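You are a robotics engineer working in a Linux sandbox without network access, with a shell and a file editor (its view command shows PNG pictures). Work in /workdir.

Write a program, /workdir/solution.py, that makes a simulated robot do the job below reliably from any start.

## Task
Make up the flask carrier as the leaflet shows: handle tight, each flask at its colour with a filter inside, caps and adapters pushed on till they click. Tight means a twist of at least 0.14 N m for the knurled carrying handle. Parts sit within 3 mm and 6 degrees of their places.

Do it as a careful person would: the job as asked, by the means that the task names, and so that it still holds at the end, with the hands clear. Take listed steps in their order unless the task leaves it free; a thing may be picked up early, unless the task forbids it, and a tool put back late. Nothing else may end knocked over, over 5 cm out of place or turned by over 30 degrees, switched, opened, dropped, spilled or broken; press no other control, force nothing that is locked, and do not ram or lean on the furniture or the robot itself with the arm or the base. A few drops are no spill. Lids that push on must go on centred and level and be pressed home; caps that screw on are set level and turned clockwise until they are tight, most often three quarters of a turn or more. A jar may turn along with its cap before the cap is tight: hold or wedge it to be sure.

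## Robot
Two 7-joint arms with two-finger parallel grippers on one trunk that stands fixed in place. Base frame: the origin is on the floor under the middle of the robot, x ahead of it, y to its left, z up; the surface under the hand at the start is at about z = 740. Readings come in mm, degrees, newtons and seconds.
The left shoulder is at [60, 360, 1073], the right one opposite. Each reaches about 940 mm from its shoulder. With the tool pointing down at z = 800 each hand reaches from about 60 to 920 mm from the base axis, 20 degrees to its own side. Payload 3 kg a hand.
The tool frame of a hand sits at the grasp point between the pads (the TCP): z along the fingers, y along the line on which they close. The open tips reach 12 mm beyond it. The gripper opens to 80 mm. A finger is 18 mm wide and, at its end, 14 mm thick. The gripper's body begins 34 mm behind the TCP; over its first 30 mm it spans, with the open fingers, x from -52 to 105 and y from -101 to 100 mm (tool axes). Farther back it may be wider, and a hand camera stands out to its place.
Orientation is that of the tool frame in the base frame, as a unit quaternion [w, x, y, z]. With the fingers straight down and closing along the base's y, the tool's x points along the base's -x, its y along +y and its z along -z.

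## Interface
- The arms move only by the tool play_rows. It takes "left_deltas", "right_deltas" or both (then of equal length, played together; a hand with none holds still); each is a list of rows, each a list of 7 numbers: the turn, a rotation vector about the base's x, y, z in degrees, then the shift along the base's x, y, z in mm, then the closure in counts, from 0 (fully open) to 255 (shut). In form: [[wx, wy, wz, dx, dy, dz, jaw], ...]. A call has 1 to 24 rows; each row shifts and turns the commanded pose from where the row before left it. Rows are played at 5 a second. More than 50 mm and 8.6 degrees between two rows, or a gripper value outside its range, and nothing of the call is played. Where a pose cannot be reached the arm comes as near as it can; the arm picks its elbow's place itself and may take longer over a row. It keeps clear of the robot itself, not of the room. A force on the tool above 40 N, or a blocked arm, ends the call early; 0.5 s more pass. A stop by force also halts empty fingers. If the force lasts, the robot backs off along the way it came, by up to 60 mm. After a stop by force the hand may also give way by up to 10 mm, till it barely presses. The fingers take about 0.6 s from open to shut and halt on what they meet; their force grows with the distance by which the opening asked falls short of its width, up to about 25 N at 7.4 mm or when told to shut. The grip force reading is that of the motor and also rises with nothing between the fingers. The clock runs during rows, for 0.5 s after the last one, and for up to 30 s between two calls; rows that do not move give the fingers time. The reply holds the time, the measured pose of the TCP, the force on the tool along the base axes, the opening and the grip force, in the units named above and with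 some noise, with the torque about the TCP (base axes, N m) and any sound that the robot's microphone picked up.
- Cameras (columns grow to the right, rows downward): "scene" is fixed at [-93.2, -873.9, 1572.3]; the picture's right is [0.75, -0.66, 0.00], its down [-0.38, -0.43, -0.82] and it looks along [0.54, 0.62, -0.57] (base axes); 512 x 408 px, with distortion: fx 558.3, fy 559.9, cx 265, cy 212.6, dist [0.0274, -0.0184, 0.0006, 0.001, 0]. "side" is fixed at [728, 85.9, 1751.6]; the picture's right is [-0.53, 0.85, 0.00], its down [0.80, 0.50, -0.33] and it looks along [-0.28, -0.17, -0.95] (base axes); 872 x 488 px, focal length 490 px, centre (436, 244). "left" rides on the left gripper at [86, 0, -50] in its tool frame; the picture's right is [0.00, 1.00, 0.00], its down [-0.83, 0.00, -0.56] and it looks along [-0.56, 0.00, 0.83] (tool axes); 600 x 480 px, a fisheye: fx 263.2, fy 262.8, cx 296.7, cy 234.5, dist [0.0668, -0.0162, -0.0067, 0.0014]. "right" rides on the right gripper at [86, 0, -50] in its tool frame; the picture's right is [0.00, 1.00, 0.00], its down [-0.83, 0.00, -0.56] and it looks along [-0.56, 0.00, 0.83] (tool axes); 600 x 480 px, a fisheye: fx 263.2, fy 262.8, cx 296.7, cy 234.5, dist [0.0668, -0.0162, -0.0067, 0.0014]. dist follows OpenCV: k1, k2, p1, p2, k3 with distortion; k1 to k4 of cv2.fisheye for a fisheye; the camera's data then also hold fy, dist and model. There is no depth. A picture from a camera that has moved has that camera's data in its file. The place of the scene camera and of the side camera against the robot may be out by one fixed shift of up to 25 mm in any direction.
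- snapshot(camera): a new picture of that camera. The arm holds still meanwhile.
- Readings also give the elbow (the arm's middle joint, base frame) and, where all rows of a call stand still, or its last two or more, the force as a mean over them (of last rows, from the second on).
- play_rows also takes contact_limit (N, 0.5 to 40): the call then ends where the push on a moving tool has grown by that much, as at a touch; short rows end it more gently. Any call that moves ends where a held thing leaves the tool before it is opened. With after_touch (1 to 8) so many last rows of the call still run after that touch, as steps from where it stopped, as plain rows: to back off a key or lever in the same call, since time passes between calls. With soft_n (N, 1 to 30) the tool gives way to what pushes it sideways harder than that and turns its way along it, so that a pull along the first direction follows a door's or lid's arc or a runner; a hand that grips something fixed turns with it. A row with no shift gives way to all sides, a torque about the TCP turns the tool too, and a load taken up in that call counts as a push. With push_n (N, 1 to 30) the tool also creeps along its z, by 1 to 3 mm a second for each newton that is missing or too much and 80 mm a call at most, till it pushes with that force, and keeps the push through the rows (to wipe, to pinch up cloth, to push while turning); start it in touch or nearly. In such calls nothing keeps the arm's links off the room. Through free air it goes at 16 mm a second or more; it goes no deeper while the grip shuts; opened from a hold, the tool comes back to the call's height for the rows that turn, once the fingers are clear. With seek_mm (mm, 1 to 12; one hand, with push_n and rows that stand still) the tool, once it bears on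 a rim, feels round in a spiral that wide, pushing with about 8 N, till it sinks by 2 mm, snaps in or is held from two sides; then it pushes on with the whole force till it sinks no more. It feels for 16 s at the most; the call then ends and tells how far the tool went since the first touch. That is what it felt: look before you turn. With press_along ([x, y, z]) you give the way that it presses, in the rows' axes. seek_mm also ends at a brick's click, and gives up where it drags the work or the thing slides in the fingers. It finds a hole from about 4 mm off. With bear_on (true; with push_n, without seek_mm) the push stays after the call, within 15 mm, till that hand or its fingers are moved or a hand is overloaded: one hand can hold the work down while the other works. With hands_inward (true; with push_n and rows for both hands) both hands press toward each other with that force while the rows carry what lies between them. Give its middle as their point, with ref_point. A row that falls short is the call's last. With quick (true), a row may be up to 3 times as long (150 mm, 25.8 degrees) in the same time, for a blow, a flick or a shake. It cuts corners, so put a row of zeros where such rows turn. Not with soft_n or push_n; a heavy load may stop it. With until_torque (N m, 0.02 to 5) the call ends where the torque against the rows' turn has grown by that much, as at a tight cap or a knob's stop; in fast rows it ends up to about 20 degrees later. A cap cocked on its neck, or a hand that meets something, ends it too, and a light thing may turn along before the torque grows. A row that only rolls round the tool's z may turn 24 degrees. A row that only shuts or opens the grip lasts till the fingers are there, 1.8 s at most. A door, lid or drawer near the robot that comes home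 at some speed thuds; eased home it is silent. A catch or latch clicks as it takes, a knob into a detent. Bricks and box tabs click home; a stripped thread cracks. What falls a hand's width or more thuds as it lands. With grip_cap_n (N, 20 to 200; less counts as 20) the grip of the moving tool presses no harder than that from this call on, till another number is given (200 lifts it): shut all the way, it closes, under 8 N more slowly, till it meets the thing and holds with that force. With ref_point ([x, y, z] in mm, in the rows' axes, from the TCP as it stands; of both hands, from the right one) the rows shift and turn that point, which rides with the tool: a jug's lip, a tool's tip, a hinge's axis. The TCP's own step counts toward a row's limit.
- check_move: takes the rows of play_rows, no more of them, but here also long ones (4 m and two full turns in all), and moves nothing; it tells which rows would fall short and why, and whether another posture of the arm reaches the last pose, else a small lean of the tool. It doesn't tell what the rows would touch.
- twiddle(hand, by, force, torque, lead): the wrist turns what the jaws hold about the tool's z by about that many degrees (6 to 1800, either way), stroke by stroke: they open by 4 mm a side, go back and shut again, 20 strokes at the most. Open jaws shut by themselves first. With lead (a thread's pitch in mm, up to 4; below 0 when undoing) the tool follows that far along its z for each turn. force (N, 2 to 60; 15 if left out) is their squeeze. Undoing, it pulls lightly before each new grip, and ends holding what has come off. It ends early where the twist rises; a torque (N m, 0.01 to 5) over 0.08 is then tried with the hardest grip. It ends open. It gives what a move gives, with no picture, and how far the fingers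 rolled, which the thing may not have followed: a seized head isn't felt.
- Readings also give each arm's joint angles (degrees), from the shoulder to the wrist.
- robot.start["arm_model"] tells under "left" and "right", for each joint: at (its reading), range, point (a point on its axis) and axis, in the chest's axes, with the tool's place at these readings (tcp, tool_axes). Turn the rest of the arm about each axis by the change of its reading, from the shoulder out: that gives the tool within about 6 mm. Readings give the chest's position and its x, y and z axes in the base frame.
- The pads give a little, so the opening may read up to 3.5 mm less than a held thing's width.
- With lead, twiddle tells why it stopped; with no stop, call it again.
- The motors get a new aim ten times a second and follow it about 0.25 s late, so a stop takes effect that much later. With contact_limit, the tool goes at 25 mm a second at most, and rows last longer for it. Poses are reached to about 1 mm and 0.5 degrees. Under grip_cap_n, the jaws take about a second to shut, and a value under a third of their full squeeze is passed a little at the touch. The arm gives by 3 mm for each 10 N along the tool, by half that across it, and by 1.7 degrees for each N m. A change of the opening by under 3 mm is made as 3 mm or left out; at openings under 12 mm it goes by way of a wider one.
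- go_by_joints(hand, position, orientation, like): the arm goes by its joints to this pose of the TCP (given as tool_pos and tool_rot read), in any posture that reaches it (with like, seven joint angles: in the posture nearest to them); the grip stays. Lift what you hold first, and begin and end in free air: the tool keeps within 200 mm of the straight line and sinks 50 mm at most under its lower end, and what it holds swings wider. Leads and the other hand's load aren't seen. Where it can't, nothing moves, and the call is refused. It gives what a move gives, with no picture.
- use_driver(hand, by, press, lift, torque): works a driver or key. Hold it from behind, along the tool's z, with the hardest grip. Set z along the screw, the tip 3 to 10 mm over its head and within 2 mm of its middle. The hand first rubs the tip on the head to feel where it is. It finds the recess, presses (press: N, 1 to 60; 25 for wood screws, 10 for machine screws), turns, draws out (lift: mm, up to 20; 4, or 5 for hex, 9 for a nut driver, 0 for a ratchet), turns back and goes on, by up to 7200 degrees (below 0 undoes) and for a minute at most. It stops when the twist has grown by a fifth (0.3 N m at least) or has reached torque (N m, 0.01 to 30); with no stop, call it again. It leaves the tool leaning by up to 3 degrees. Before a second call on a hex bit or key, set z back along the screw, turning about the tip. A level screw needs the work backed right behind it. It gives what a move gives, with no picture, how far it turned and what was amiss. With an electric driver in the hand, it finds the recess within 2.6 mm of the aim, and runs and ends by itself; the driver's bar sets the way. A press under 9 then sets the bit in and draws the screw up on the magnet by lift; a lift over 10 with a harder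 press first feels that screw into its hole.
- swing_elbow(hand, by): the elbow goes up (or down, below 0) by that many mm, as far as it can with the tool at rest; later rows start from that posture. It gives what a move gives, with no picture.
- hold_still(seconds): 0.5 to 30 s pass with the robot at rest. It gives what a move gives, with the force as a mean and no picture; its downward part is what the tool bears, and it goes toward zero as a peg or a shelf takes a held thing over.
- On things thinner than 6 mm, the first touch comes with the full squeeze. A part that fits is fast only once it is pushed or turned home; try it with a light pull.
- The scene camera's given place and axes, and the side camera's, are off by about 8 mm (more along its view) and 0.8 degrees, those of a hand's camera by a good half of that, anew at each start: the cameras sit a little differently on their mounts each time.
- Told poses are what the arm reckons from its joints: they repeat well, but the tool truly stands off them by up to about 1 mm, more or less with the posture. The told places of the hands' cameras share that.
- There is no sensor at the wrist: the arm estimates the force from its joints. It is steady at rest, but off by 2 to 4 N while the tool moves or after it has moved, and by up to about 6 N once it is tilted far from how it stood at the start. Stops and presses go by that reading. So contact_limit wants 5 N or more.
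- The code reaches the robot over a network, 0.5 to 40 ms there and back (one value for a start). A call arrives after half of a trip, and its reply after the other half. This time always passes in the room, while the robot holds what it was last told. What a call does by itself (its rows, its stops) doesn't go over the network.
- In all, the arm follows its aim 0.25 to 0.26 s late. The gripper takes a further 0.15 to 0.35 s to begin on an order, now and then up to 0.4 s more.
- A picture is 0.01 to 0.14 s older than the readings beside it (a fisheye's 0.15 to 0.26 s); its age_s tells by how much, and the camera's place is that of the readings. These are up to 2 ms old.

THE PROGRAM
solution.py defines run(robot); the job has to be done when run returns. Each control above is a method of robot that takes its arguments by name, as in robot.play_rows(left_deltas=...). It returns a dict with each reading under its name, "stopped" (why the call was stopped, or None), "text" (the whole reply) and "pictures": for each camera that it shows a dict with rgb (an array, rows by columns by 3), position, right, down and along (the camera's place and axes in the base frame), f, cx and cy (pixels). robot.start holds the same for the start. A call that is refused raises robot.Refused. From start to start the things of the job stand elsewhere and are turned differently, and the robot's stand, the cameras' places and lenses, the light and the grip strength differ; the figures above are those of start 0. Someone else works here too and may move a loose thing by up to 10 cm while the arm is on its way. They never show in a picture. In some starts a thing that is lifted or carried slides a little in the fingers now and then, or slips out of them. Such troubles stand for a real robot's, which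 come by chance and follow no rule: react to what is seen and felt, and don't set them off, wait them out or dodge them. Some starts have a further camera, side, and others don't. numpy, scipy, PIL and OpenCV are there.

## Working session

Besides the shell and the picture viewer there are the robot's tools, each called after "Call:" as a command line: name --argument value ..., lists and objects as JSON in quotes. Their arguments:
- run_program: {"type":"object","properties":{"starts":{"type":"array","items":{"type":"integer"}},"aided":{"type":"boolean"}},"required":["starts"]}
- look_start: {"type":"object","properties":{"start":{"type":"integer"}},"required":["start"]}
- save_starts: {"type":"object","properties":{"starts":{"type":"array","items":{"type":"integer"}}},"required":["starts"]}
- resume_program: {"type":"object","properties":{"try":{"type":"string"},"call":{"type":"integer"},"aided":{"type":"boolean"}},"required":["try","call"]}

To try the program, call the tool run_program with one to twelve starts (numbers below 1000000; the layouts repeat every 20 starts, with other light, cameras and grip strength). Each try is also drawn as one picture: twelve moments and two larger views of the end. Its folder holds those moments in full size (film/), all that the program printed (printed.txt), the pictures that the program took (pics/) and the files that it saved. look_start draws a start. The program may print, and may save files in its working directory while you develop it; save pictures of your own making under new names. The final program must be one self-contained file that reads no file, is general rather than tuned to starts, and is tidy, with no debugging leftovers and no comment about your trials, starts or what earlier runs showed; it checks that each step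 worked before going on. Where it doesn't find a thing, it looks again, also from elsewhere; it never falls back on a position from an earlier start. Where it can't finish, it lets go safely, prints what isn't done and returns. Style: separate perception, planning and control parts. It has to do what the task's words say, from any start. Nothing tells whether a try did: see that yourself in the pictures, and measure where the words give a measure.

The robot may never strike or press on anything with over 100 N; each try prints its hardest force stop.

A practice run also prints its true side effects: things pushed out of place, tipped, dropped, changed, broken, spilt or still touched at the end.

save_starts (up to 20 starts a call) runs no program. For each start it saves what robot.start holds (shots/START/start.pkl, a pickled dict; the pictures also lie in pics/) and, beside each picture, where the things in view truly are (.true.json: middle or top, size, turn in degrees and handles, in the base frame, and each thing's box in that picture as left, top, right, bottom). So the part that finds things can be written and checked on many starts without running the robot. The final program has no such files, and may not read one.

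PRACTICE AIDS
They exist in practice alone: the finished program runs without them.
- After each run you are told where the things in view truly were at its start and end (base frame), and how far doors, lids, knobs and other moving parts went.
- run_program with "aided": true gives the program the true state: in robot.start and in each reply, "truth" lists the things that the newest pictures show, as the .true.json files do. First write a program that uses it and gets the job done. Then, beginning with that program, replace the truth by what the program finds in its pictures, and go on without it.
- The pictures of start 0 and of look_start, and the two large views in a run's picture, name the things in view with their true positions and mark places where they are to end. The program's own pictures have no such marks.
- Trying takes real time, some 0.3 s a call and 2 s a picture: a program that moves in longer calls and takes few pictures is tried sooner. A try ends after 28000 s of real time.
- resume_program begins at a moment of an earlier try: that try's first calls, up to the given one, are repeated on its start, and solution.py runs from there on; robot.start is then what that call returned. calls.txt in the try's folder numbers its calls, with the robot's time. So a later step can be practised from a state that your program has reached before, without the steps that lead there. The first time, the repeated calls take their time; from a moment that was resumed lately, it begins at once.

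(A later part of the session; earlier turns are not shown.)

```bash
cd /workdir; cat src/g_job.py
```

```text
# ======================================================================================
# The job
# ======================================================================================

ATTEMPTS, ADJUSTMENTS = 16, 3  # for each step
INSPECTIONS = 3
OVERVIEW = pose((520, 0, 1010), DOWN)


def step_name(kind, colour):
    return f"{kind.name} at {colour}" if colour else kind.name


class Job:
    def __init__(self, robot):
        self.link = Link(robot)
        self.arms = {side: Arm(self.link, side) for side in SIDES}
        self.scene = Scene()
        self.planner = Planner(self.scene, self.arms)
        self.last_seen = {}  # by kind: where a part of it was when it went missing
        self.fastened, self.done = set(), set()  # the steps whose part is home, and those checked by eye too
        self.doubts = 0  # how often something has gone amiss with the part in the hand
        self.carrier_checked = False  # whether the carrier has been sought anew since that part was taken
        self.vain_searches = 0  # of the whole bench, in this step
        self.vain_plans = 0  # how often in this step a part was seen but no grasp was found

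    # ---- getting about

    def go(self, arm, end, opening=None):
        """Takes a hand along a clear way to a pose, and gives it an opening on the way."""
        def way():
            return next(filter(arm.can_follow, self.planner.routes(arm.side, end, opening)), None)
        if not (legs := way()):
            arm.unwind(shifted(PARKED[arm.side], 50 * Z))
            if not (legs := way()):
                self.planner.shunned.append(end)
                raise NoWay(f"no clear way for the {arm.side} hand")
        try:
            if opening and len(legs) > 1 and opening > arm.opening + 5:
                arm.follow(legs[:2])
                legs = legs[2:]
            if opening:
                arm.set_jaws(opening)
            arm.follow(legs)
        except Bump:
            self.planner.shunned.append(end)
            arm.creep(shifted(arm.pose, 60 * Z))
            raise

    def park(self, arm):
        if not close(arm.pose, PARKED[arm.side], 10, 10):
            self.go(arm, PARKED[arm.side])

    def travel(self, arm, end, opening=None):
        """Takes a hand to a pose, with the other arm out of the way."""
        self.park(self.arms[other(arm.side)])
        self.go(arm, end, opening)

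    def stand_off(self, grasp):
        """Takes a hand to the standoff of a grasp, and raises its elbow if the wrist will have little room."""
        arm = self.arms[grasp.side]
        self.travel(arm, backed(grasp.tool, STANDOFF), grasp.opening)
        if self.planner.arm_room(arm.side, grasp.tool, self.planner.cloud())[1] < 15:
            arm.raise_elbow()

    def look_at(self, arm, target, distance, angles, lowest=0.0):
        """Views of a point from those of some directions, each a yaw and a slant, that the arm can take up."""
        self.park(self.arms[other(arm.side)])
        views = []
        for yaw, slant in angles:
            tool = self.planner.viewpoint(arm.side, target, distance, yaw, slant, lowest)
            if tool is not None:
                with contextlib.suppress(NoWay):
                    self.go(arm, tool, None if arm.part else 80.0)
                    views.append(arm.look())
        return views

    def arm_near(self, point):
        return self.arms["left" if point[1] > 0 else "right"]

    # ---- finding things

    def survey(self):
        """Finds the carrier, how each camera sits on its hand, and the things on either side of the carrier."""
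        scene, start = self.scene, self.link.readings
        first = {side: View(arm.camera, start["pictures"][side], arm.pose, arm.opening) for side, arm in self.arms.items()}
        for side, sign in (("right", -1), ("left", 1)):
            arm = self.arms[side]
            self.travel(arm, OVERVIEW)
            overview = arm.look()
            find_pads(arm.camera, [overview, first[side]])
            balance_colours(overview)
            self.locate_carrier(arm, [overview])
            centre = scene.carrier.pose[:3, 3]
            scene.leaflet = scene.leaflet or scene.find_fixture(
                LEAFLET, [R @ turn(Y, -60) for R in yaws(5, -25, 26)],
                centre[:2] + np.array([[170, -230], [430, 140]]), [overview], 0.25)
            views = self.look_at(arm, scene.carrier.middle, 290, [(-70 * sign, 30)], 950)
            aside = np.array([centre[0] + 10, 0.8 * centre[1] + 270 * sign, TABLE_Z])
            views += self.look_at(arm, aside, 320, [(0, 25), (0, 0), (-80 * sign, 30)], 950)
            scene.move_carrier(calibrate(arm.camera, [overview] + views, scene.carrier.pose))
            self.take_stock(arm, views[-3:] + [overview], aside)
        for kind in dict(STEPS):
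            self.search(kind, thorough=False)

    def take_stock(self, arm, views, spot):
        """Finds the tray with its parts, or else the mat with its own, round a spot, and looks along its borders."""
        scene, middles = self.scene, round_about(spot, 130)
        tray = None if scene.tray else scene.find_fixture(TRAY, yaws(2.5, -20, 21), middles, views, 0.33)
        if tray:
            scene.tray, kinds = tray, (HANDLE_KIND, ADAPTER_KIND, FILTER_KIND)
        else:
            scene.mat = scene.mat or scene.find_fixture(MAT, yaws(2.5, -20, 21), middles, views, 0.12)
            kinds = (*FLASK_KINDS.values(), CAP_KIND)
        home = (tray or scene.mat).pose if tray or scene.mat else pose(spot)
        for corner in ((110, 85, 0), (110, -85, 0), (-110, -85, 0), (-110, 85, 0)):
            views = views + self.look_at(arm, apply(home, np.array(corner)), 265, [(0, 10)], 930)
        for kind in kinds:
            scene.discover(kind, views, round_about(home[:3, 3], 210), self.unused(kind))

    def locate_carrier(self, arm, views):
        """Finds the carrier in these views, or else in new ones from above the middle of the bench."""
        spots = grid((480, -150, TABLE_Z), (680, 150, TABLE_Z), 150.0)
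        for spot in [None, *spots]:
            views = views if spot is None else self.look_at(arm, spot, 340, [(0, 15)], 1000)
            if views and self.scene.find_carrier(views, np.array([[380, -230], [780, 230]]), yaws(4)):
                return
        raise Setback("the carrier was not found")

    def unused(self, kind):
        """How many parts of a kind should be lying loose."""
        open_steps = [step for step in STEPS if step[0] is kind and step not in self.scene.seated]
        return len(open_steps) - sum(bool(arm.part) and arm.part.kind is kind for arm in self.arms.values())

    def search(self, kind, thorough):
        """Looks for the missing parts of a kind: where one was last seen, then at other spots of the bench."""
        scene = self.scene
        home = (scene.mat if kind is CAP_KIND or kind in FLASK_KINDS.values() else scene.tray) or scene.carrier
        start = self.last_seen.get(kind, home.middle)
        spots = [start + offset for offset in ((0, 0, 0), (130, 0, 0), (-130, 0, 0))]
        if thorough:
            spots += sorted(grid((370, -440, 0), (770, 360, 0), 200.0), key=lambda spot: np.linalg.norm((spot - start)[:2]))
        for spot in spots:
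            if len(scene.loose_of(kind)) >= self.unused(kind):
                return
            spot = np.array([*np.clip(spot[:2], *BENCH), TABLE_Z])
            arm = self.arm_near(spot)
            views = self.look_at(arm, spot, 270, [(0, 5), (-70 * SIDES[arm.side], 30), (40 * SIDES[arm.side], 30)], 930)
            if len(views) > 1:
                scene.discover(kind, views, round_about(spot, 140), self.unused(kind), 0.7 ** self.vain_searches)

    def lose(self, thing):
        """Notes that a part is no longer where it was."""
        self.last_seen[thing.kind] = thing.middle
        if thing in self.scene.loose:
            self.scene.loose.remove(thing)

    # ---- handling parts

    def choose(self, kind, seatable):
        """The loose part of a kind that is easiest to bring on, or else a neighbour that hems one in, with the grasp for it.

        Where no grasp at all is found, the parts are first sought anew.
        """
        self.search(kind, thorough=not self.scene.loose_of(kind))
        things = self.scene.loose_of(kind)
        options = [(thing, grasp) for thing in things if (grasp := self.planner.plan(thing, seatable))]
        cost = min((grasp.cost for _, grasp in options), default=np.inf)
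        if cost > HEMMED_IN_COST and (options or self.vain_plans):
            for thing in things:
                if option := self.planner.making_room(thing, seatable, cost - 10):
                    return option
        if options:
            return min(options, key=lambda option: option[1].cost - self.planner.urgency(option[0]))
        for thing in things:
            self.lose(thing)
        self.vain_plans += bool(things)
        self.vain_searches += not things
        raise Setback("no way to take it was found" if things else "it was not found")

    def approach(self, kind, colour):
        """Chooses a loose part, and looks at it from close by. Gives it, with the grasp at whose standoff the hand is."""
        seatable = self.planner.seatable(kind, colour)
        thing, grasp = self.choose(kind, seatable)
        seatable = seatable if thing.kind is kind else NOWHERE
        arm, views = self.arms[grasp.side], []
        if thing.tilt > 10:
            facing = heading(-grasp.tool[:3, 0])
            views = self.look_at(arm, thing.middle, 170, [(facing - 70 * np.sign(facing), 30)])
        for _ in range(3):
            self.stand_off(grasp)
            views = views[:1] + [arm.look()]
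            if not self.scene.confirm(thing, views):
                self.lose(thing)
                raise Setback("it is no longer where it was seen")
            grasp = self.planner.plan(thing, seatable, [arm.side], arm.pose)
            if grasp is None:
                self.vain_plans += 1
                raise Setback("it lies otherwise than it seemed to")
            if close(backed(grasp.tool, STANDOFF), arm.pose, 12, 8):
                break
        else:
            self.stand_off(grasp)
        return thing, grasp

    def pick(self, thing, grasp):
        """Takes a loose part and lifts it."""
        arm, self.doubts, self.carrier_checked = self.arms[grasp.side], 0, False
        self.lose(thing)
        try:
            arm.take(thing, grasp)
            out = shifted(arm.pose, 24 * (thing.pose[:3, 2] if thing.in_hole else Z))
            thing.in_hole = False
            arm.follow([[out, shifted(out, 30 * Z)]], 14.0)
        except Setback:
            self.planner.shunned.append(grasp.tool)
            raise

    def slide_out(self, thing, grasp):
        """Slides a loose part to where it can be gripped, and finds it there."""
        steps = self.planner.sliding(grasp.side, thing, grasp.tool)
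        steps = self.planner.loosening(grasp.side, thing, grasp.tool) if steps is None else steps
        self.planner.shunned.append(grasp.tool)
        way = self.arms[grasp.side].slide(grasp.tool, steps)
        thing.pose = shifted(thing.pose, way)
        self.lose(thing)

    def check_hold(self, arm, *views):
        """Corrects how the part sits in a hand by that hand's view, and maybe the other's. Gives by how much."""
        before = arm.part.skin
        self.scene.confirm_held(arm.part, arm.grip, *views)
        arm.held = inverse(arm.pose) @ arm.part.pose
        return np.linalg.norm(arm.part.skin - before, axis=1).max()

    def seating(self, arm, colour, present=None):
        """The tool pose at which the held part is in its place, or None if it is held in the wrong way for that."""
        kind = arm.part.kind
        found = arm.grip in kind.seating_grips and self.planner.seating(arm.side, kind, colour, arm.held, arm.grip.width, present)
        return found[1] if found else None

    def line_up(self, arm, colour, shown):
        """Brings the held part just over its place, looking at both on the way. Gives how deep below the seat lies.

        One view alone corrects the hold by a little only. More calls for showing the part, unless it has just been shown.
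        """
        scene, part = self.scene, arm.part
        support, tool = scene.support(part.kind, colour), self.seating(arm, colour)
        if tool is None:
            raise Setback("it has shifted in the hand")
        self.travel(arm, shifted(tool, (part.kind.entry + 45) * Z))
        for rise in (part.kind.entry + 12, part.kind.entry + 6):
            view, held = arm.look(), arm.held
            unsure = self.check_hold(arm, view) > 4
            if unsure:
                arm.held, part.pose = held, arm.pose @ held
            if not scene.confirm_carrier(view, [part]) and not self.carrier_checked:
                self.carrier_checked = True
                arm.move(shifted(arm.pose, 60 * Z))
                self.locate_carrier(arm, self.look_at(arm, scene.carrier.middle, 340, [(0, 15)], 1000))
                raise Setback("the carrier had to be sought anew")
            if support is not scene.carrier:
                scene.confirm_support(support, view, part)
            tool = self.seating(arm, colour, arm.pose)
            if tool is None or (unsure and not shown):
                arm.move(shifted(arm.pose, 40 * Z))
                raise Setback("it has shifted in the hand")
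            if arm.creep(shifted(tool, rise * Z)) > 3:
                arm.move(shifted(arm.pose, 40 * Z))
                raise Setback("something is in the way")
        arm.settle(shifted(tool, rise * Z))
        return arm.pose[2, 3] - tool[2, 3]

    def push_home(self, arm, colour, depth, extra_force=0.0):
        """Lowers the held part onto its seat and fastens it there. Gives at what height over the seat it has failed, or 0."""
        kind = arm.part.kind
        lowest, force, slack = {"rests": (kind.spare, 5.0, 2.5), "clicks": (-5.0, 20.0 + extra_force, 6.0),
                                "screws": (2.0, 3.5, 7.5)}[kind.fastening]
        height, clicked, load = arm.lower(depth, kind.entry, lowest, force)
        if not clicked and (height > max(lowest, 0) + slack or (height < -4 and load < 4)):
            return height
        if clicked or kind.fastening == "rests" or (kind.fastening == "screws" and arm.screw_down()):
            self.fastened.add((kind, colour))
        return 0.0

    def leave(self, arm, part, colour, height=0.0):
        """Lets go of a part at some height over its seat, and checks that it is there, sits rightly and is fast."""
        scene, step = self.scene, (part.kind, colour)
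        arm.let_go(arm.grip.width + 9)
        expected = part.pose = shifted(scene.goal(*step), height * Z)
        scene.seated[step] = part
        arm.move(backed(arm.pose, STANDOFF))
        views = [arm.look()]
        seen = scene.confirm_seated(part, views)
        if seen < PLAIN or scene.flaw(part, colour, 0.6):
            facing = heading(-arm.pose[:3, 0])
            views += self.look_at(arm, part.middle, 150, [(facing - side * np.sign(facing), 35) for side in (55, 110)])
            part.pose = expected
            seen = scene.confirm_seated(part, views)
        if seen < FAINT and (part.kind.fastening == "rests" or step not in self.fastened):
            self.fastened.discard(step)
            del scene.seated[step]
            raise Setback("it is not in its place")
        flaw = scene.flaw(part, colour) if step in self.fastened else "it is not fast yet"
        if flaw:
            raise Setback(flaw)
        self.done.add(step)

    def seat(self, arm, colour):
        """Puts the held part in its place. After a mishap, both cameras first look at how it is held.

        A push fit that sticks part way in is left there, to be taken anew: lifting it would pull out the flask.
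        A part that slips just over its place is first sought there.
        """
        shown = self.doubts and self.show(arm, dict.fromkeys(arm.part.kind.passing_grips, 0.0))
        if shown:
            helper = self.arms[other(arm.side)]
            helper.move(backed(helper.pose, 50))
        part, kind = arm.part, arm.part.kind
        try:
            depth = self.line_up(arm, colour, shown)
            hover, height = arm.pose, self.push_home(arm, colour, depth)
        except Slip:
            if np.linalg.norm((part.pose - self.scene.goal(kind, colour))[:2, 3]) < 15:
                self.leave(arm, part, colour, 0.0 if kind.fastening == "rests" else 0.6 * kind.entry)
            raise
        if height and not (kind.fastening == "clicks" and 0 < height < kind.entry - 5):
            arm.move(shifted(arm.pose, (hover[2, 3] + 10 - arm.pose[2, 3]) * Z), 10.0)
            raise Setback(f"it stuck {height:.0f} mm above its seat" if height > 0 else "it met nothing")
        self.leave(arm, part, colour, height)

    def adjust(self, kind, colour):
        """Takes a seated part anew, sets it straight and, unless it is fast, pushes or turns it home."""
        part = self.scene.seated[kind, colour]
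        grasp = self.planner.retaking(part, colour)
        if grasp is None:
            raise Setback("no way to take it again was found")
        arm = self.arms[grasp.side]
        self.stand_off(grasp)
        self.scene.confirm_seated(part, [arm.look()])
        grasp = self.planner.retaking(part, colour, [arm.side], arm.pose) or grasp
        self.stand_off(grasp)
        arm.take(part, grasp)
        height, loose = 0.0, kind.fastening == "rests"
        try:
            tool = self.seating(arm, colour, arm.pose)
            if tool is not None:
                depth = arm.pose[2, 3] - tool[2, 3] + 4.0 * loose
                arm.settle(shifted(tool, depth * Z))
                if loose or (kind, colour) not in self.fastened:
                    height = max(0.0, self.push_home(arm, colour, depth, extra_force=8.0))
        finally:
            self.leave(arm, part, colour, height)

    def show(self, giver, grips):
        """Holds the part out to the other hand, which comes close as if to take it in one of some grips (with costs).

        Both hands look at it. Gives the other hand's grasp, or None if there is no way to meet.
        """
        part, taker = giver.part, self.arms[other(giver.side)]
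        meeting = self.planner.handing(giver.side, part, giver.held, giver.grip, grips)
        if meeting is None:
            return None
        giving, grasp = meeting
        on_part = inverse(giving @ giver.held) @ grasp.tool
        self.travel(giver, giving)
        self.go(taker, backed(grasp.tool, STANDOFF + 50), grasp.opening)
        for back in (STANDOFF + 30, STANDOFF):
            taker.move(backed(part.pose @ on_part, back))
            self.check_hold(giver, giver.look(), taker.look())
        grasp.tool = part.pose @ on_part
        return grasp

    def hand_over(self, giver, grips):
        """Passes the held part to the other hand in one of some grips (with costs). False if there is no way to."""
        grasp, taker = self.show(giver, grips), self.arms[other(giver.side)]
        if grasp is None:
            return False
        try:
            taker.take(giver.part, grasp)
        except Setback:
            taker.move(backed(taker.pose, 50))
            raise
        giver.let_go(giver.grip.width + 30)
        giver.move(backed(giver.pose, STANDOFF))
        self.check_hold(taker, taker.look(), giver.look())
        giver.move(backed(giver.pose, 50))
        return True

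    def set_down(self, arm, seatable=NOWHERE, anyhow=False):
        """Lays the held part down in the open; if seatable is given, so that it can go on. False if there is no way to."""
        tool = self.planner.setting_down(arm.side, arm.part, arm.held, arm.grip, seatable, anyhow)
        if tool is None:
            return False
        self.travel(arm, shifted(tool, 30 * Z))
        arm.creep(tool)
        part = arm.part
        arm.let_go(arm.grip.width + 18)
        part.pose = toppled(part.shape, part.pose, self.scene.surface)
        part.moves += 1
        self.scene.loose.append(part)
        arm.move(backed(arm.pose, STANDOFF))
        return True

    def put_aside(self, arm):
        """Frees the hands of the held part, in the gentlest way that there is."""
        if self.set_down(arm):
            return
        if self.hand_over(arm, dict.fromkeys(arm.part.kind.passing_grips, 0.0)):
            arm = self.arms[other(arm.side)]
        if not (self.set_down(arm) or self.set_down(arm, anyhow=True)):
            raise Setback("no way to lay it down was found")

    def bring_on(self, arm, kind, colour):
        """Seats the held part if its grip allows that, and else prepares a better grip. One of another kind is laid aside."""
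        if self.doubts > 2 or arm.part.kind is not kind:
            self.put_aside(arm)
        elif self.seating(arm, colour) is not None:
            self.seat(arm, colour)
        else:
            self.check_hold(arm, arm.look())
            seatable = self.planner.seatable(kind, colour)
            if not (self.hand_over(arm, seatable[other(arm.side)]) or self.set_down(arm, seatable)
                    or self.hand_over(arm, dict.fromkeys(kind.passing_grips, 0.0))):
                self.put_aside(arm)

    def attempt(self, kind, colour):
        """Takes a step a stage further."""
        if (kind, colour) in self.scene.seated:
            self.adjust(kind, colour)
            return
        arm = next((arm for arm in self.arms.values() if arm.part), None)
        if arm is None:
            thing, grasp = self.approach(kind, colour)
            if grasp.grip in thing.kind.presses:
                self.slide_out(thing, grasp)
                return
            self.pick(thing, grasp)
            arm = self.arms[grasp.side]
        part = arm.part
        try:
            self.bring_on(arm, kind, colour)
        except Setback:
            self.doubts += 1
            if not any(arm.part for arm in self.arms.values()) and part not in self.scene.things():
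                self.lose(part)
            raise

    def do_step(self, kind, colour):
        """Works on a step till it is done. A part that stays in doubt in its place is left for the report."""
        step, adjustments = (kind, colour), 0
        self.vain_searches = self.vain_plans = 0
        self.planner.shunned.clear()
        for _ in range(ATTEMPTS):
            adjustments += step in self.scene.seated
            if step in self.done or adjustments > ADJUSTMENTS or self.vain_searches > 1:
                break
            try:
                self.attempt(kind, colour)
            except Setback as setback:
                print(f"{step_name(kind, colour)}: {setback}")
        if step not in self.scene.seated:
            raise Setback(f"the {step_name(kind, colour)} could not be put in place")

    def inspect(self):
        """Looks the adapters over, since one is easily turned by work beside it. Gives the steps that have come undone."""
        scene, undone = self.scene, []
        facing = heading(scene.carrier.pose[:3, 0]) % 180 - 90
        for colour in COLOURS:
            step, part = (ADAPTER_KIND, colour), scene.seated[ADAPTER_KIND, colour]
            arm = self.arm_near(part.middle)
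            if views := self.look_at(arm, part.middle, 180, [(facing, 35), (facing, 10)], 1000):
                if not scene.confirm_carrier(views[-1]):
                    self.locate_carrier(arm, views)
                flaw = scene.flaw(part, colour) if scene.confirm_seated(part, views) >= FAINT else "it is not in its place"
                if flaw:
                    print(f"{step_name(*step)}: {flaw}")
                    self.done.discard(step)
                    undone.append(step)
                elif step in self.fastened:
                    self.done.add(step)
        return undone

    def make_up(self):
        """Does all the steps in their order, and again those that the inspections at the end find undone."""
        self.survey()
        steps = self.planner.order()
        for _ in range(INSPECTIONS):
            for step in steps:
                self.do_step(*step)
            if not (steps := self.inspect()):
                return

    def finish(self):
        """Lays down what is still held and takes both hands clear."""
        for action, arm in itertools.product((self.put_aside, self.park), self.arms.values()):
            try:
                if arm.part or action == self.park:
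                    action(arm)
            except Setback as setback:
                print(f"While taking the {arm.side} hand clear: {setback}")


def run(robot):
    job = Job(robot)
    try:
        job.make_up()
    except Exception as trouble:  # whatever it is, the hands still have to let go and get clear
        print(f"Stopping: {trouble}")
    job.finish()
    left = [step_name(*step) for step in STEPS if step not in job.done]
    print("Not done: " + ", ".join(left) if left else "The carrier is made up.")
```

```bash
cd /workdir; cat src/f_control.py; sed -n 125,150p runs/038_start416/debug.txt | cut -c1-260; echo ...; sed -n 210,225p runs/038_start416/debug.txt | cut -c1-260
```

```text
# ======================================================================================
# Control
# ======================================================================================

STILL = np.zeros(6)  # a row that does not move
GIVE = 0.3  # mm by which the arm gives along the tool for each newton
TIGHT = 0.14  # N m
PINCH = 4.0  # mm by which the fingers are asked to close on a soft part; more would make it too oval to go on
PROBES = np.diff(np.vstack([0 * X] + [radius * spokes(Z, radius, 1.6) for radius in (1.5, 3.0, 4.5)]), axis=0)


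class Setback(Exception):
    """A move or a step did not end as planned."""


class NoWay(Setback):
    """There is no clear way along which an arm gets to a pose."""


class Slip(Setback):
    """A part has slipped out of the hand."""


class Bump(Setback):
    """A move was stopped because the hand ran into something."""


class Link:
    """The robot, with its newest readings."""

    def __init__(self, robot):
        self.robot, self.readings = robot, robot.start

    def call(self, control, **arguments):
        try:
            self.readings = getattr(self.robot, control)(**arguments)
        except self.robot.Refused as refusal:
            raise Setback(f"the robot refused {control}: {refusal}") from refusal
        return self.readings["stopped"]


def rows_along(start, poses, stride):
    """Rows of turn and shift that lead from one pose through others, gently at both ends."""
    path = np.array([start, *poses])
    places, turns = path[:, :3, 3], Rotation.from_matrix(path[:, :3, :3])
    efforts = np.maximum(np.linalg.norm(np.diff(places, axis=0), axis=1) / stride,
                         np.degrees((turns[1:] * turns[:-1].inv()).magnitude()) / 7.5)
    marks = np.cumsum([0, *(efforts + 1e-6)])
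    paces = np.ones(int(np.ceil(marks[-1] + 1.2)) if marks[-1] > 0.2 else 1)
    paces[[0, -1]] = 0.4
    stations = np.minimum(np.cumsum([0, *paces]) / paces.sum() * marks[-1], marks[-1])
    places = np.column_stack([np.interp(stations, marks, column) for column in places.T])
    turns = Slerp(marks, turns)(stations)
    return list(np.hstack([(turns[1:] * turns[:-1].inv()).as_rotvec(degrees=True), np.diff(places, axis=0)]))


class Arm:
    """One arm with its hand and its camera. While it holds a part, held is that part's pose in the tool frame."""

    def __init__(self, link, side):
        start = link.readings
        self.link, self.side = link, side
        self.reach = Reach(start["arm_model"][side], np.array(start["chest position"]))
        self.camera = Camera(start["pictures"][side])
        self.jaw, self.easy_posture = 0, self.reading("joint angles").tolist()
        self.part = self.grip = self.held = None

    def reading(self, name):
        return np.array(self.link.readings[f"{self.side}_{name}"], float)

    @property
    def pose(self):
        return pose(self.reading("tool_pos"), Rotation.from_quat(np.roll(self.reading("tool_rot"), -1)).as_matrix())

    @property
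    def opening(self):
        return float(self.reading("gripper_width"))

    @property
    def slack(self):
        """Whether the fingers have got to an opening at which they should bear on a part, and feel nothing."""
        return self.jaw < 255 and self.reading("finger_force") < 1.5

    def look(self):
        picture = self.link.robot.snapshot(camera=self.side)["pictures"][self.side]
        return View(self.camera, picture, self.pose, self.opening)

    def play(self, steps, **options):
        """Plays rows of turn and shift, and keeps track of the part in the hand. Gives why they were stopped, or None."""
        for first in range(0, len(steps), 24):
            rows = [[*map(float, step), self.jaw] for step in steps[first:first + 24]]
            stopped = self.link.call("play_rows", **{self.side + "_deltas": rows}, **options)
            if self.part:
                self.part.pose = self.pose @ self.held
                if stopped:
                    self.link.call("hold_still", seconds=0.8)
                if self.slack:
                    self.shut()
                if self.opening < 0.5 * self.grip.width:
                    self.part = None
                    raise Slip("the part slipped out of the hand")
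            if stopped:
                return stopped
        return None

    def can_follow(self, legs):
        """Whether the robot reckons that the arm, as it stands now, gets along these legs."""
        path = [self.pose] + [T for leg in legs for T in leg[::-1 - len(leg) // 20][::-1]]
        rows = [[*map(float, (*rotation_vector(B[:3, :3] @ A[:3, :3].T), *(B - A)[:3, 3])), self.jaw]
                for A, B in zip(path, path[1:])]
        return f"{self.side} hand would fall short" not in self.link.robot.check_move(**{self.side + "_deltas": rows})

    def unwind(self, end):
        """Rises to the height of a pose in free air, and goes there by its joints, into an easy posture."""
        self.play(rows_along(self.pose, [shifted(self.pose, (end[2, 3] - self.pose[2, 3]) * Z)], 35.0) + [STILL])
        self.link.call("go_by_joints", hand=self.side, position=end[:3, 3].tolist(), like=self.easy_posture,
                       orientation=np.roll(Rotation.from_matrix(end[:3, :3]).as_quat(), 1).tolist())
        self.play([STILL])

    def raise_elbow(self):
        self.link.call("swing_elbow", hand=self.side, by=150)

    def follow(self, legs, stride=45.0):
        """Goes along legs, each a list of poses, and makes sure that the last pose is reached."""
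        stride, start, end, steps = min(stride, 35.0) if self.part else stride, self.pose, legs[-1][-1], []
        for leg in legs:
            if not close(start, leg[-1], 0.2, 0.1):
                steps += rows_along(start, leg, stride)
                start = leg[-1]
        stopped = self.play(steps + [STILL])
        if not stopped and not close(self.pose, end, 3, 1.5):
            stopped = self.play(rows_along(self.pose, [end], 15.0) + [STILL])
        if stopped and "left the tool" not in stopped:
            raise Bump(f"the {self.side} hand ran into something")
        if stopped or not close(self.pose, end, 3, 1.5):
            raise Setback(f"the {self.side} arm did not get there: {stopped or 'it fell short'}")

    def move(self, end, stride=25.0):
        self.follow([[end]], stride)

    def settle(self, end):
        """Goes to a pose close by, as exactly as the arm can."""
        for _ in range(3):
            if not close(self.pose, end, 0.45, 0.25):
                self.move(end, 15.0)

    def creep(self, end):
        """Goes slowly to a pose, or till the hand touches something. Gives by how much it falls short."""
        way = unit(end[:3, 3] - self.pose[:3, 3])
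        self.play(rows_along(self.pose, [end], 8.0) + [STILL], contact_limit=8.0)
        return (end[:3, 3] - self.pose[:3, 3]) @ way

    def set_jaws(self, opening):
        """Asks for an opening; the fingers follow during the next rows."""
        self.jaw = int(round(255 * (1 - min(opening, 80.0) / 80)))

    def shut(self, opening=0.0):
        """Shuts the fingers to an opening, and all the way if they feel nothing there."""
        self.set_jaws(opening)
        if self.play([STILL] * 3):
            self.play([STILL] * 3)
        if self.slack:
            self.shut()

    def let_go(self, opening):
        self.part = None
        self.set_jaws(opening)
        self.play([STILL] * 3)

    def take(self, part, grasp):
        """From the standoff, goes round a part and shuts the fingers on it."""
        standoff = backed(grasp.tool, STANDOFF)
        self.set_jaws(grasp.opening)
        self.move(standoff)
        self.move(backed(grasp.tool, 28.0))
        self.settle(backed(grasp.tool, 28.0))
        short = self.creep(grasp.tool)
        end = backed(grasp.tool, short) if short > 1.2 else grasp.tool
        if short < 2.5:
            self.move(end)
            self.shut(grasp.grip.width - PINCH if part.kind.soft else 0.0)
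            if (-9.0 if part.kind.soft else -5.0) < self.opening - grasp.grip.width < 3.5:
                self.part, self.grip, self.held = part, grasp.grip, inverse(end) @ part.pose
                return
        found = f"the fingers shut to {self.opening:.0f} mm" if short < 2.5 else f"the hand touched {short:.0f} mm early"
        self.let_go(grasp.opening)
        self.move(standoff)
        raise Setback(found)

    def slide(self, tool, steps):
        """From the standoff, sets the shut fingertips on a part and slides it by some level steps. Gives how far it went."""
        self.move(backed(tool, STANDOFF))
        self.move(backed(tool, 14.0))
        self.creep(tool)
        on_top, start = self.creep(shifted(self.pose, -9 * Z)) > 1, self.pose
        for first in range(0, len(steps), 3):
            rows = [STILL] * 2 + [np.array([0, 0, 0, *step / 2]) for step in steps[first:first + 3] for _ in range(2)]
            on_top = on_top and not self.play(rows, push_n=8.0, press_along=[0, 0, -1], contact_limit=18.0)
            on_top = on_top and self.pose[2, 3] > tool[2, 3] - 11
        way = (self.pose - start)[:3, 3] * (1, 1, 0)
        self.move(shifted(self.pose, 8 * Z), 8.0)
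        self.move(backed(self.pose, STANDOFF))
        return way

    def feel(self, *shifts):
        """Goes by some small shifts. Gives the upward force on the tool there."""
        self.play([np.array([0, 0, 0, *shift]) for shift in shifts] + [STILL, STILL])
        return self.reading("mean force")[2]

    def lower(self, depth, entry, lowest, force):
        """Feeds the held part step by step toward its seat, which lies so deep below.

        It ends where the part is as low as asked or bears with the force asked. Where the part fails to enter, it is
        lifted and tried at spots ever farther round. Gives the height over the seat, whether the part clicked
        there, and the load, which is then taken off again.
        """
        seat, clicked, probes = self.pose[2, 3] - depth, False, list(PROBES)
        unloaded, load = self.feel(-1.5 * Z), 0.0
        for _ in range(60 + len(probes)):
            height = self.pose[2, 3] - seat
            entering = height > entry - 4
            bears = load > min(force, 8.0 if entering else 14.0 if clicked else force)
            if height < lowest + 0.4 or (bears and not (entering and probes)):
                break
            if bears:
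                lift = GIVE * load + 2
                load = self.feel(lift * Z, 0 * Z, probes.pop(0), 0 * Z, -lift / 2 * Z, -lift / 2 * Z) - unloaded
            else:
                step = 1.2 if load > 7 or height < max(lowest, 0) + 4 else 2.0 if entering or load > 4 else 3.5
                load = self.feel(-min(step, height - lowest) * Z) - unloaded
            clicked |= "snap" in self.link.readings.get("heard", "") and self.pose[2, 3] - seat < 8
        if load > 3:
            self.feel(GIVE * (load - 2) * Z)
        return height, clicked, load

    def twist_felt(self, count, enough=np.inf):
        """The torque about the vertical during some small clockwise turns, which end early once it is high enough."""
        readings = []
        while len(readings) < 3 or (len(readings) < count and np.mean(readings[-3:]) < enough):
            self.play([np.array([0, 0, -1.2, 0, 0, 0]), STILL])
            readings.append(self.reading("torque")[2])
        return np.mean(readings[-4:])

    def screw_down(self):
        """Turns the held handle clockwise till it bears well over the twist that counts as tight. True if it does."""
        opening, self.part = self.grip.width + 12, None
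        for _ in range(4):
            if self.link.call("twiddle", hand=self.side, by=900, force=20, torque=0.2, lead=1.5):
                idle = self.twist_felt(5)
                self.shut()
                borne = self.twist_felt(8, idle + 2 * TIGHT) - idle
                self.let_go(opening)
                if borne > 1.5 * TIGHT:
                    return True
        return False


   #417 t678 carrier True q 0.75 yaw 90.0 at [581.9 -35.3 758. ] tilt 0.0
   #417 t678 support green flask q 0.51 at [582.2  73.3 800.7] tilt 0.1
   #419 t680 held q 0.55 moved [0. 0. 0.] at [582.8  72.8 873.2] tilt 0.3
   #419 t680 carrier True q 0.75 yaw 90.1 at [581.8 -35.2 758. ] tilt 0.0
   #419 t680 support green flask q 0.56 at [582.   73.5 800.7] tilt 0.1
   #432 t695 lower 2.5 False 877.3:-0 875.4:1 873.2:1 871.5:2 870.3:2 869.0:3 868.1:3 867.7:5 867.8:3 F [0.6 0.8 3.4]
   #435 t698 seated filter 1.8 q 0.67 dz -0.1  at [581.6  73.4 854. ] tilt 0.1
   #435 t698 == state 10: cap at red
   #435 t698 choose 0.3s left tilt 0 pt [ 0.  0. 40.] depth 0.0 open 41.0 yaw -15 lean 1 cost 0.9
   #440 t707 confirm True q 0.39 at [499.7 213.2 768. ] tilt 0.9
   #443 t709 confirm True q 0.21 at [499.7 213.2 768.8] tilt 1.0
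   #449 t716 [play_rows] stopped=stopped in row 6 (left hand): the force on the tool passed its limit at 40 N (the readings are from after the stop); the commanded pose is now the mea heard=None
cap at red: the hand touched 11 mm early
   #451 t719 == state 11: cap at red
   #460 t729 discover cap 4/4 1s
   #460 t729 choose 2.0s right tilt 0 pt [ 0.  0. 40.] depth 0.0 open 41.0 yaw 45 lean 1 cost 1.0
   #466 t740 confirm True q 0.47 at [503.6 189.  768.1] tilt 1.0
   #472 t748 took w 20.5 F 6.0 right tilt 0 pt [ 0.  0. 40.] depth 0.0 open 41.0 yaw 45 lean 1 cost 1.0
   #476 t755 held q 0.41 moved [-0.6  0.  -0.3] at [ 582.4 -142.7  929.7] tilt 0.7
   #476 t755 carrier True q 0.75 yaw 90.1 at [581.8 -36.2 758. ] tilt 0.0
   #476 t755 support red flask q 0.46 at [ 582.3 -144.3  800.8] tilt 0.1
   #478 t758 held q 0.40 moved [ 0.  -0.1  0.1] at [ 582.4 -144.2  896. ] tilt 0.4
   #478 t758 carrier True q 0.74 yaw 90.1 at [581.5 -36.  758. ] tilt 0.0
   #478 t758 support red flask q 0.49 at [ 582.  -143.8  800.8] tilt 0.1
   #497 t780 [play_rows] stopped=None heard=snap
   #500 t783 lower 0.3 True 905.8:1 903.1:1 901.5:1 899.9:1 897.3:1 895.8:1 892.1:0 888.6:0 885.4:-0 881.9:0 881.2:2 881.0:5 880.9:8 880.8:9 879.9:10* 880.0:12 880.0:15 880.0:6 F [0.2 0.1 5.9]
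...
   #699 t1041 [play_rows] stopped=None heard=snap
   #703 t1045 lower 1.3 True 933.8:1 931.7:0 929.5:1 927.4:0 925.4:1 924.3:1 922.3:5 917.4:3 916.1:8 915.7:10 915.3:10 914.8:13 914.4:14 910.5:8* 910.5:10 910.4:12 910.3:17 910.3:8 F [0.  0.1 8. ]
   #706 t1049 seated adapter 2.3 q 0.50 dz 0.3  at [563.4  72.6 910.4] tilt 0.2
   #706 t1049 == state 17: adapter at yellow
   #706 t1049 choose 3.3s right tilt 0 pt [ 0.  1. 46.] depth 0.0 open 1.0 yaw 10 lean 0 cost 37.3
   #716 t1068 confirm True q 0.36 at [ 710.8 -239.1  751.6] tilt 85.5
   #720 t1077 [play_rows] stopped=stopped in row 4 (right hand): the force on the tool changed by as much as was asked; the commanded pose now lies on the row's line, as far along as t heard=None
   #722 t1080 [play_rows] stopped=stopped in row 5 (right hand): the force on the tool passed its limit at 40 N (the readings are from after the stop); the commanded pose is now the me heard=None
   #724 t1083 slid [ 0. 30. -0.] of [ 0. 48.  0.]
   #724 t1083 == state 18: adapter at yellow
   #733 t1094 discover adapter 3/3 17s
   #733 t1094 choose 19.7s right tilt 0 pt [ 0.  1. 46.] depth 0.0 open 1.0 yaw 30 lean 0 cost 37.1
   #739 t1119 confirm True q 0.32 at [ 711.7 -194.8  748. ] tilt 90.0
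   #742 t1124 confirm True q 0.32 at [ 711.6 -195.2  748. ] tilt 89.9
   #750 t1137 took w 11.2 F 40.9 right tilt 90 pt [ 0. 23. 70.] depth 6 open 30.0 yaw 33 lean 5 cost 31.3
   #752 t1139 held q 0.54 moved [-0.1  0.   1. ] at [ 711.6 -194.6  800.7] tilt 87.1
```

```bash
cd /workdir; cat src/d_scene.py
```

```text
FLAT = (4, 4, 0.01, 0.01, 0.01, 2)  # slack of a thing that can only slide and turn on the bench
PLAIN, FAINT = 1.4, 0.7  # a part is plainly or faintly seen at so many times the quality that counts as seen
BENCH = np.array([[250.0, -580.0], [930.0, 470.0]])  # where the things of the job may be


def round_about(point, reach):
    """The part of the bench within reach of a point, as its two corners."""
    return np.clip([point[:2] - reach, point[:2] + reach], *BENCH)


def right_way_round(T, views, others):
    """Of an adapter's pose and the same turned end for end, the one whose flange is where the pictures show it."""
    def merit(U):
        flange = fit(FLANGE, U, views, np.ones(6), pose(apply(U, FLANGE.middle)), others)
        return quality(ADAPTER, U, views, others) + quality(FLANGE, flange, views, others)
    return max((T, fit(ADAPTER, T @ END_FOR_END, views, (1.5, 1.5, 1, 3, 3, 3), others=others, rough=True)), key=merit)


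def best_of(fits, favours=itertools.repeat(1.0)):
    """The best of some fits, each a quality and a pose. A favour makes a likelier fit count for more."""
    return max(zip(fits, favours), key=lambda entry: entry[0][0] * entry[1])[0]


class Scene:
    """What is known of the bench: the carrier with what is seated on it, the loose parts, and the rest."""

    def __init__(self):
        self.carrier = self.tray = self.mat = self.leaflet = None
        self.loose = []
        self.phantoms = []  # places where a part was expected and a close look showed none
        self.seated = {}  # by (kind, colour of the well); the handle's colour is None

    def things(self, *without):
        everything = [self.carrier, self.tray, self.mat, self.leaflet, *self.loose, *self.seated.values()]
        return [thing for thing in everything if thing is not None and thing not in without]

    def loose_of(self, kind):
        return [thing for thing in self.loose if thing.kind is kind]

    def from_well(self, thing, colour):
        """The level distance of a thing from one of the carrier's wells."""
        return np.linalg.norm((thing.middle - apply(self.carrier.pose, WELL_X[colour] * X))[:2])

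    def stack(self, colour):
        """What is seated in one well, from the bottom up."""
        return [thing for (_, well), thing in self.seated.items() if well == colour]

    def support(self, kind, colour):
        """The thing that takes a part."""
        if kind is ADAPTER_KIND:
            return self.seated[CAP_KIND, colour]
        return self.seated[FLASK_KINDS[colour], colour] if kind in (FILTER_KIND, CAP_KIND) else self.carrier

    def goal(self, kind, colour):
        """Where a part belongs. Adapters lean away from the carrier's labels."""
        T, support = self.carrier.pose @ pose((WELL_X.get(colour, 0.0), 0, kind.seat)), self.support(kind, colour)
        if support is not self.carrier:
            T[:2, 3] = apply(support.pose, support.shape.solids[-1].b)[:2]
        return T

    def bench(self):
        """Two corners of the stretch round the fixtures that is sure to be bench, well back from its edges."""
        fixtures = np.vstack([thing.skin for thing in (self.carrier, self.tray, self.mat) if thing])[:, :2]
        return np.array([fixtures.min(axis=0) + (10, -150), fixtures.max(axis=0) + (100, 0)])

    def overhang(self, points):
        """How far some points reach beyond that stretch."""
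        low, high = self.bench()
        return max(0.0, (low - points[:, :2]).max(), (points[:, :2] - high).max())

    def surface(self, points, inset=2.0):
        """The height of what is under each point: the bench, or a top of the mat, the tray or the carrier."""
        heights = np.full(len(points), TABLE_Z)
        for thing in filter(None, (self.mat, self.tray, self.carrier)):
            local = apply(inverse(thing.pose), points)
            for box in thing.shape.solids:
                inside = (local[:, :2] > box.low[:2] + inset) & (local[:, :2] < box.high[:2] - inset)
                over = inside.all(axis=1) & (local[:, 2] > box.high[2] - SHEET - 4)
                heights[over] = np.maximum(heights[over], TABLE_Z + box.high[2])
        return heights

    def resting_places(self, corners, spacing):
        """A grid of points on the bench, the mat, the tray and the carrier."""
        places = grid((*corners[0], TABLE_Z + 100), (*corners[1], TABLE_Z + 100), spacing)
        places[:, 2] = self.surface(places, 0.0)
        return places

    def find_fixture(self, shape, turns, corners, views, sure):
        """The carrier, the tray, the mat or the leaflet, or None."""
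        places = grid((*corners[0], TABLE_Z), (*corners[1], TABLE_Z), 6.0 if shape in (CARRIER, LEAFLET) else 4.0)
        guesses = itertools.islice(candidates(shape, turns, places, views[:2], 2), 4)
        best = max((fit(shape, T, views, FLAT, rough=True) for T in guesses), key=lambda T: quality(shape, T, views))
        return Thing(shape, best) if quality(shape, best, views) >= sure else None

    def move_carrier(self, T):
        change = T @ inverse(self.carrier.pose)
        for thing in (self.carrier, *self.seated.values()):
            thing.pose = rigid(change @ thing.pose)

    def find_carrier(self, views, corners, turns):
        found = self.find_fixture(CARRIER, turns, corners, views, 0.33)
        if found and self.carrier:
            self.move_carrier(found.pose)
        self.carrier = self.carrier or found
        return found is not None

    def confirm_carrier(self, view, held=()):
        """Corrects the carrier's pose by a new view. False if it is not there."""
        others = self.things(self.carrier) + list(held)
        T = fit(CARRIER, self.carrier.pose, [view], (1.5, 1.5, 0.01, 0.01, 0.01, 0.5), others=others)
        if quality(CARRIER, T, [view], others) < 0.2:
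            return False
        self.move_carrier(T)
        return True

    def _standing_in_holes(self, kind):
        """Yields guesses at parts of this kind that stand in the block's holes."""
        if kind is HANDLE_KIND:
            guesses = [pose(HANDLE_HOLE)]
        else:
            guesses = [pose(hole - X, turn(Y, 4) @ turn(Z, -90)) for hole in ADAPTER_HOLES if kind is ADAPTER_KIND]
        for guess in guesses if self.tray else ():
            yield Thing(kind.shape, self.tray.pose @ guess, kind, in_hole=True)

    def _refit(self, thing, guess, views, slack, rough=True):
        """Fits a loose part to some views, from a guess at its pose. Gives the quality and the pose."""
        others, frame, views = self.things(thing), None, nearest_views(views, thing.middle, 5)
        if thing.in_hole:
            slack, frame = (0.7, 0.7, 0.3, 1, 1, 4 if thing.kind is ADAPTER_KIND else 0.01), pose(guess[:3, 3])
        T = fit(thing.shape, guess, views, slack, frame, others, rough)
        if thing.kind is ADAPTER_KIND and not thing.in_hole:
            T = right_way_round(T, views, others)
        return quality(thing.shape, T, views, others), T

    def _tumbled(self, thing, views):
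        """The quality and the pose of a part that is about where it seemed to be, but turned in any way."""
        tops = self.resting_places(round_about(thing.middle, 24), 4.0)
        places = np.unique(np.vstack([tops, tops * (1, 1, 0) + TABLE_Z * Z]), axis=0)
        guesses = itertools.islice(candidates(thing.shape, thing.kind.tumbles, places, views, 3), 6)
        return best_of(self._refit(thing, guess, views, (3, 3, 4, 9, 9, 9)) for guess in guesses)

    def _lying_about(self, kind, turns, views, corners):
        """Yields guesses at parts of this kind that rest somewhere in one of the given ways, the likeliest first."""
        places = self.resting_places(corners, 2.5 if turns is UPRIGHT else 4.0)
        if self.leaflet:
            local = apply(inverse(self.leaflet.pose), places)
            places = places[(np.abs(local[:, 1]) > 230) | (local[:, 2] > 22)]
        for T in candidates(kind.shape, turns, places, views, 3) if len(places) else ():
            yield Thing(kind.shape, T, kind)

    def _clashes(self, thing, share):
        """Whether a part would be the twin of one that is known, or have more than a share of it inside another thing."""
        twins = [other for other in self.loose_of(thing.kind) if np.linalg.norm(other.middle - thing.middle) < 16]
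        solid = [other for other in self.things(thing, self.mat) if not (thing.in_hole and other is self.tray)]
        return bool(twins) or any(other.holds(thing.skin + 3 * Z * (other.kind is None)).mean() > share for other in solid)

    def discover(self, kind, views, corners, total, rigour=1.0):
        """Adds loose parts of a kind, as some views show them, till there are so many. Less rigour admits fainter ones."""
        doubtful, tried = [], []

        def lacking():
            return len(self.loose_of(kind)) < total

        def admit(merit, thing, least):
            least += 0.2 * sum(np.linalg.norm(thing.middle - place) < 12 for place in self.phantoms)
            if lacking() and merit >= least * thing.sure and not self._clashes(thing, 0.15):
                self.loose.append(thing)
            elif merit >= 0.4 * thing.sure and not thing.in_hole:
                doubtful.append((merit, thing))

        for turns in [None] + kind.rests:
            tilt = {FILTER_KIND: 12, CAP_KIND: 6}.get(kind, 0.3) if turns is UPRIGHT else 10
            slack = (2.5, 2.5, 3, tilt, tilt, 0.01 if turns is UPRIGHT else 6)
            guesses = self._lying_about(kind, turns, views, corners) if turns else self._standing_in_holes(kind)
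            guesses = (guess for guess in guesses if not self._clashes(guess, 0.3))
            for _ in range(3):
                found = []
                for thing in itertools.islice(guesses, 7 if lacking() else 0):
                    merit, thing.pose = self._refit(thing, thing.pose, views, slack)
                    found.append((merit, thing))
                for merit, thing in sorted(found, key=lambda entry: -entry[0]):
                    admit(merit, thing, rigour if thing.in_hole else 1.0 if turns is UPRIGHT else PLAIN)
        for merit, thing in sorted(doubtful, key=lambda entry: -entry[0]):
            fresh = len(tried) < 4 and all(np.linalg.norm(thing.middle - place) > 20 for place in tried)
            if lacking() and fresh and not self._clashes(thing, 0.3):
                tried.append(thing.middle)
                merit, thing.pose = best_of([(merit, thing.pose), self._tumbled(thing, views)], (1.2, 1.0))
                admit(merit, thing, rigour)

    def confirm(self, thing, views):
        """Corrects a loose part's pose by close views. False if it is no longer there."""
        spin = 0.01 if thing.kind is not ADAPTER_KIND and thing.tilt < 45 else 3
        tilt = 0.2 if thing.kind in FLASK_KINDS.values() and thing.tilt < 10 else 2.0 * len(views)
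        loosely = (0.8 * len(views) ** 2, tilt, tilt, spin)
        fits = [self._refit(thing, thing.pose, views, (1.5, 1.5, *loosely), rough=False),
                  self._refit(thing, thing.pose, views, (7, 7, *loosely))]
        merit, T = best_of(fits, (1.15, 1.0))
        if thing.tilt > 10:
            if merit < PLAIN * thing.sure and len(views) > 1:
                merit, T = best_of([(merit, T), self._tumbled(thing, views)], (1.15, 1.0))
            at_rest = self._refit(thing, toppled(thing.shape, T, self.surface), views, (3, 3, 0.3, 0.4, 0.4, spin))
            merit, T = best_of([(merit, T), at_rest], (1.0, 1.15))
        if merit < 0.8 * thing.sure:
            self.phantoms.append(thing.middle)
            return False
        thing.pose = T
        return True

    def confirm_held(self, thing, grip, *views):
        """Corrects the pose of a part that may have slid, swung or rolled between the pads. The first view is its hand's."""
        others, hand, fits = self.things(thing), views[0].tool, []
        narrowed = views[0].opening / grip.width if thing.kind.soft else 1.0
        squash = hand @ np.diag([1, narrowed, 1, 1]) @ inverse(hand)
        axis = thing.pose[:3, :3] @ grip.axis
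        across = unit(np.cross(hand[:3, 1], axis))
        frame = pose(apply(thing.pose, grip.point), np.column_stack([across, np.cross(axis, across), axis]))
        roll = 4.0 if thing.kind is ADAPTER_KIND and not grip.squares else 0.01
        for slack in ((0.3, 0.2, 0.3, 0.3, 0.6, roll), (3, 0.3, 5, 1, 8, 2 * roll), (6, 0.3, 9, 1, 16, 3 * roll)):
            T = fit(thing.shape, squash @ thing.pose, views, slack, frame, others, rough=slack[0] > 1)
            fits.append((quality(thing.shape, T, views, others), T))
        merit, T = best_of(fits, (1.2, 1.0, 0.9))
        thing.pose = rigid(inverse(squash) @ T)
        return merit

    def confirm_support(self, thing, view, held):
        """Corrects by a view where a seated part stands in the play of its well."""
        others = self.things(thing) + [held]
        T = fit(thing.shape, thing.pose, [view], (1.2, 1.2, 0.2, 0.2, 0.2, 0.01), others=others)
        if quality(thing.shape, T, [view], others) >= FAINT * thing.sure:
            thing.pose = T

    def confirm_seated(self, thing, views):
        """Measures how a part sits that has just been put in its place. Gives how well it is seen there, from FAINT to PLAIN."""
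        others, fits, roll = self.things(thing), [], 6.0 if thing.kind is ADAPTER_KIND else 0.01
        guesses = [(thing.pose, (1, 1, 0.6, 0.6, 0.6, roll)), (thing.pose, (1.5, 1.5, 4, 6, 6, 2 * roll)),
                   (thing.pose, (2, 2, 4, 16, 16, 2 * roll))]
        if thing.kind is ADAPTER_KIND:
            turned = max((thing.pose @ pose(R=R) for R in yaws(6)), key=lambda T: quality(ADAPTER, T, views, others))
            guesses.append((turned, guesses[0][1]))
        for guess, slack in guesses:
            T = fit(thing.shape, guess, views, slack, pose(guess[:3, 3]), others, rough=slack[2] > 1)
            fits.append((quality(thing.shape, T, views, others), T))
        merit, T = best_of(fits, (1.25, 1.0, 1.0, 1.15))
        if merit >= FAINT * thing.sure:
            thing.pose = T
        return merit / thing.sure

    def flaw(self, thing, colour, leeway=1.0):
        """What is wrong with how a seated part sits, or None. Less leeway finds smaller faults too."""
        off = inverse(self.goal(thing.kind, colour)) @ thing.pose
        if abs(off[2, 3]) > 2.7 * leeway:
            return f"it sits {off[2, 3]:.0f} mm too high"
        if thing.tilt > 4 * leeway:
            return f"it leans by {thing.tilt:.0f} degrees"
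        if thing.kind is ADAPTER_KIND and abs(heading(off[:3, 0])) > 3.5 * leeway:
            return f"it is turned by {heading(off[:3, 0]):.0f} degrees"
        return None
```

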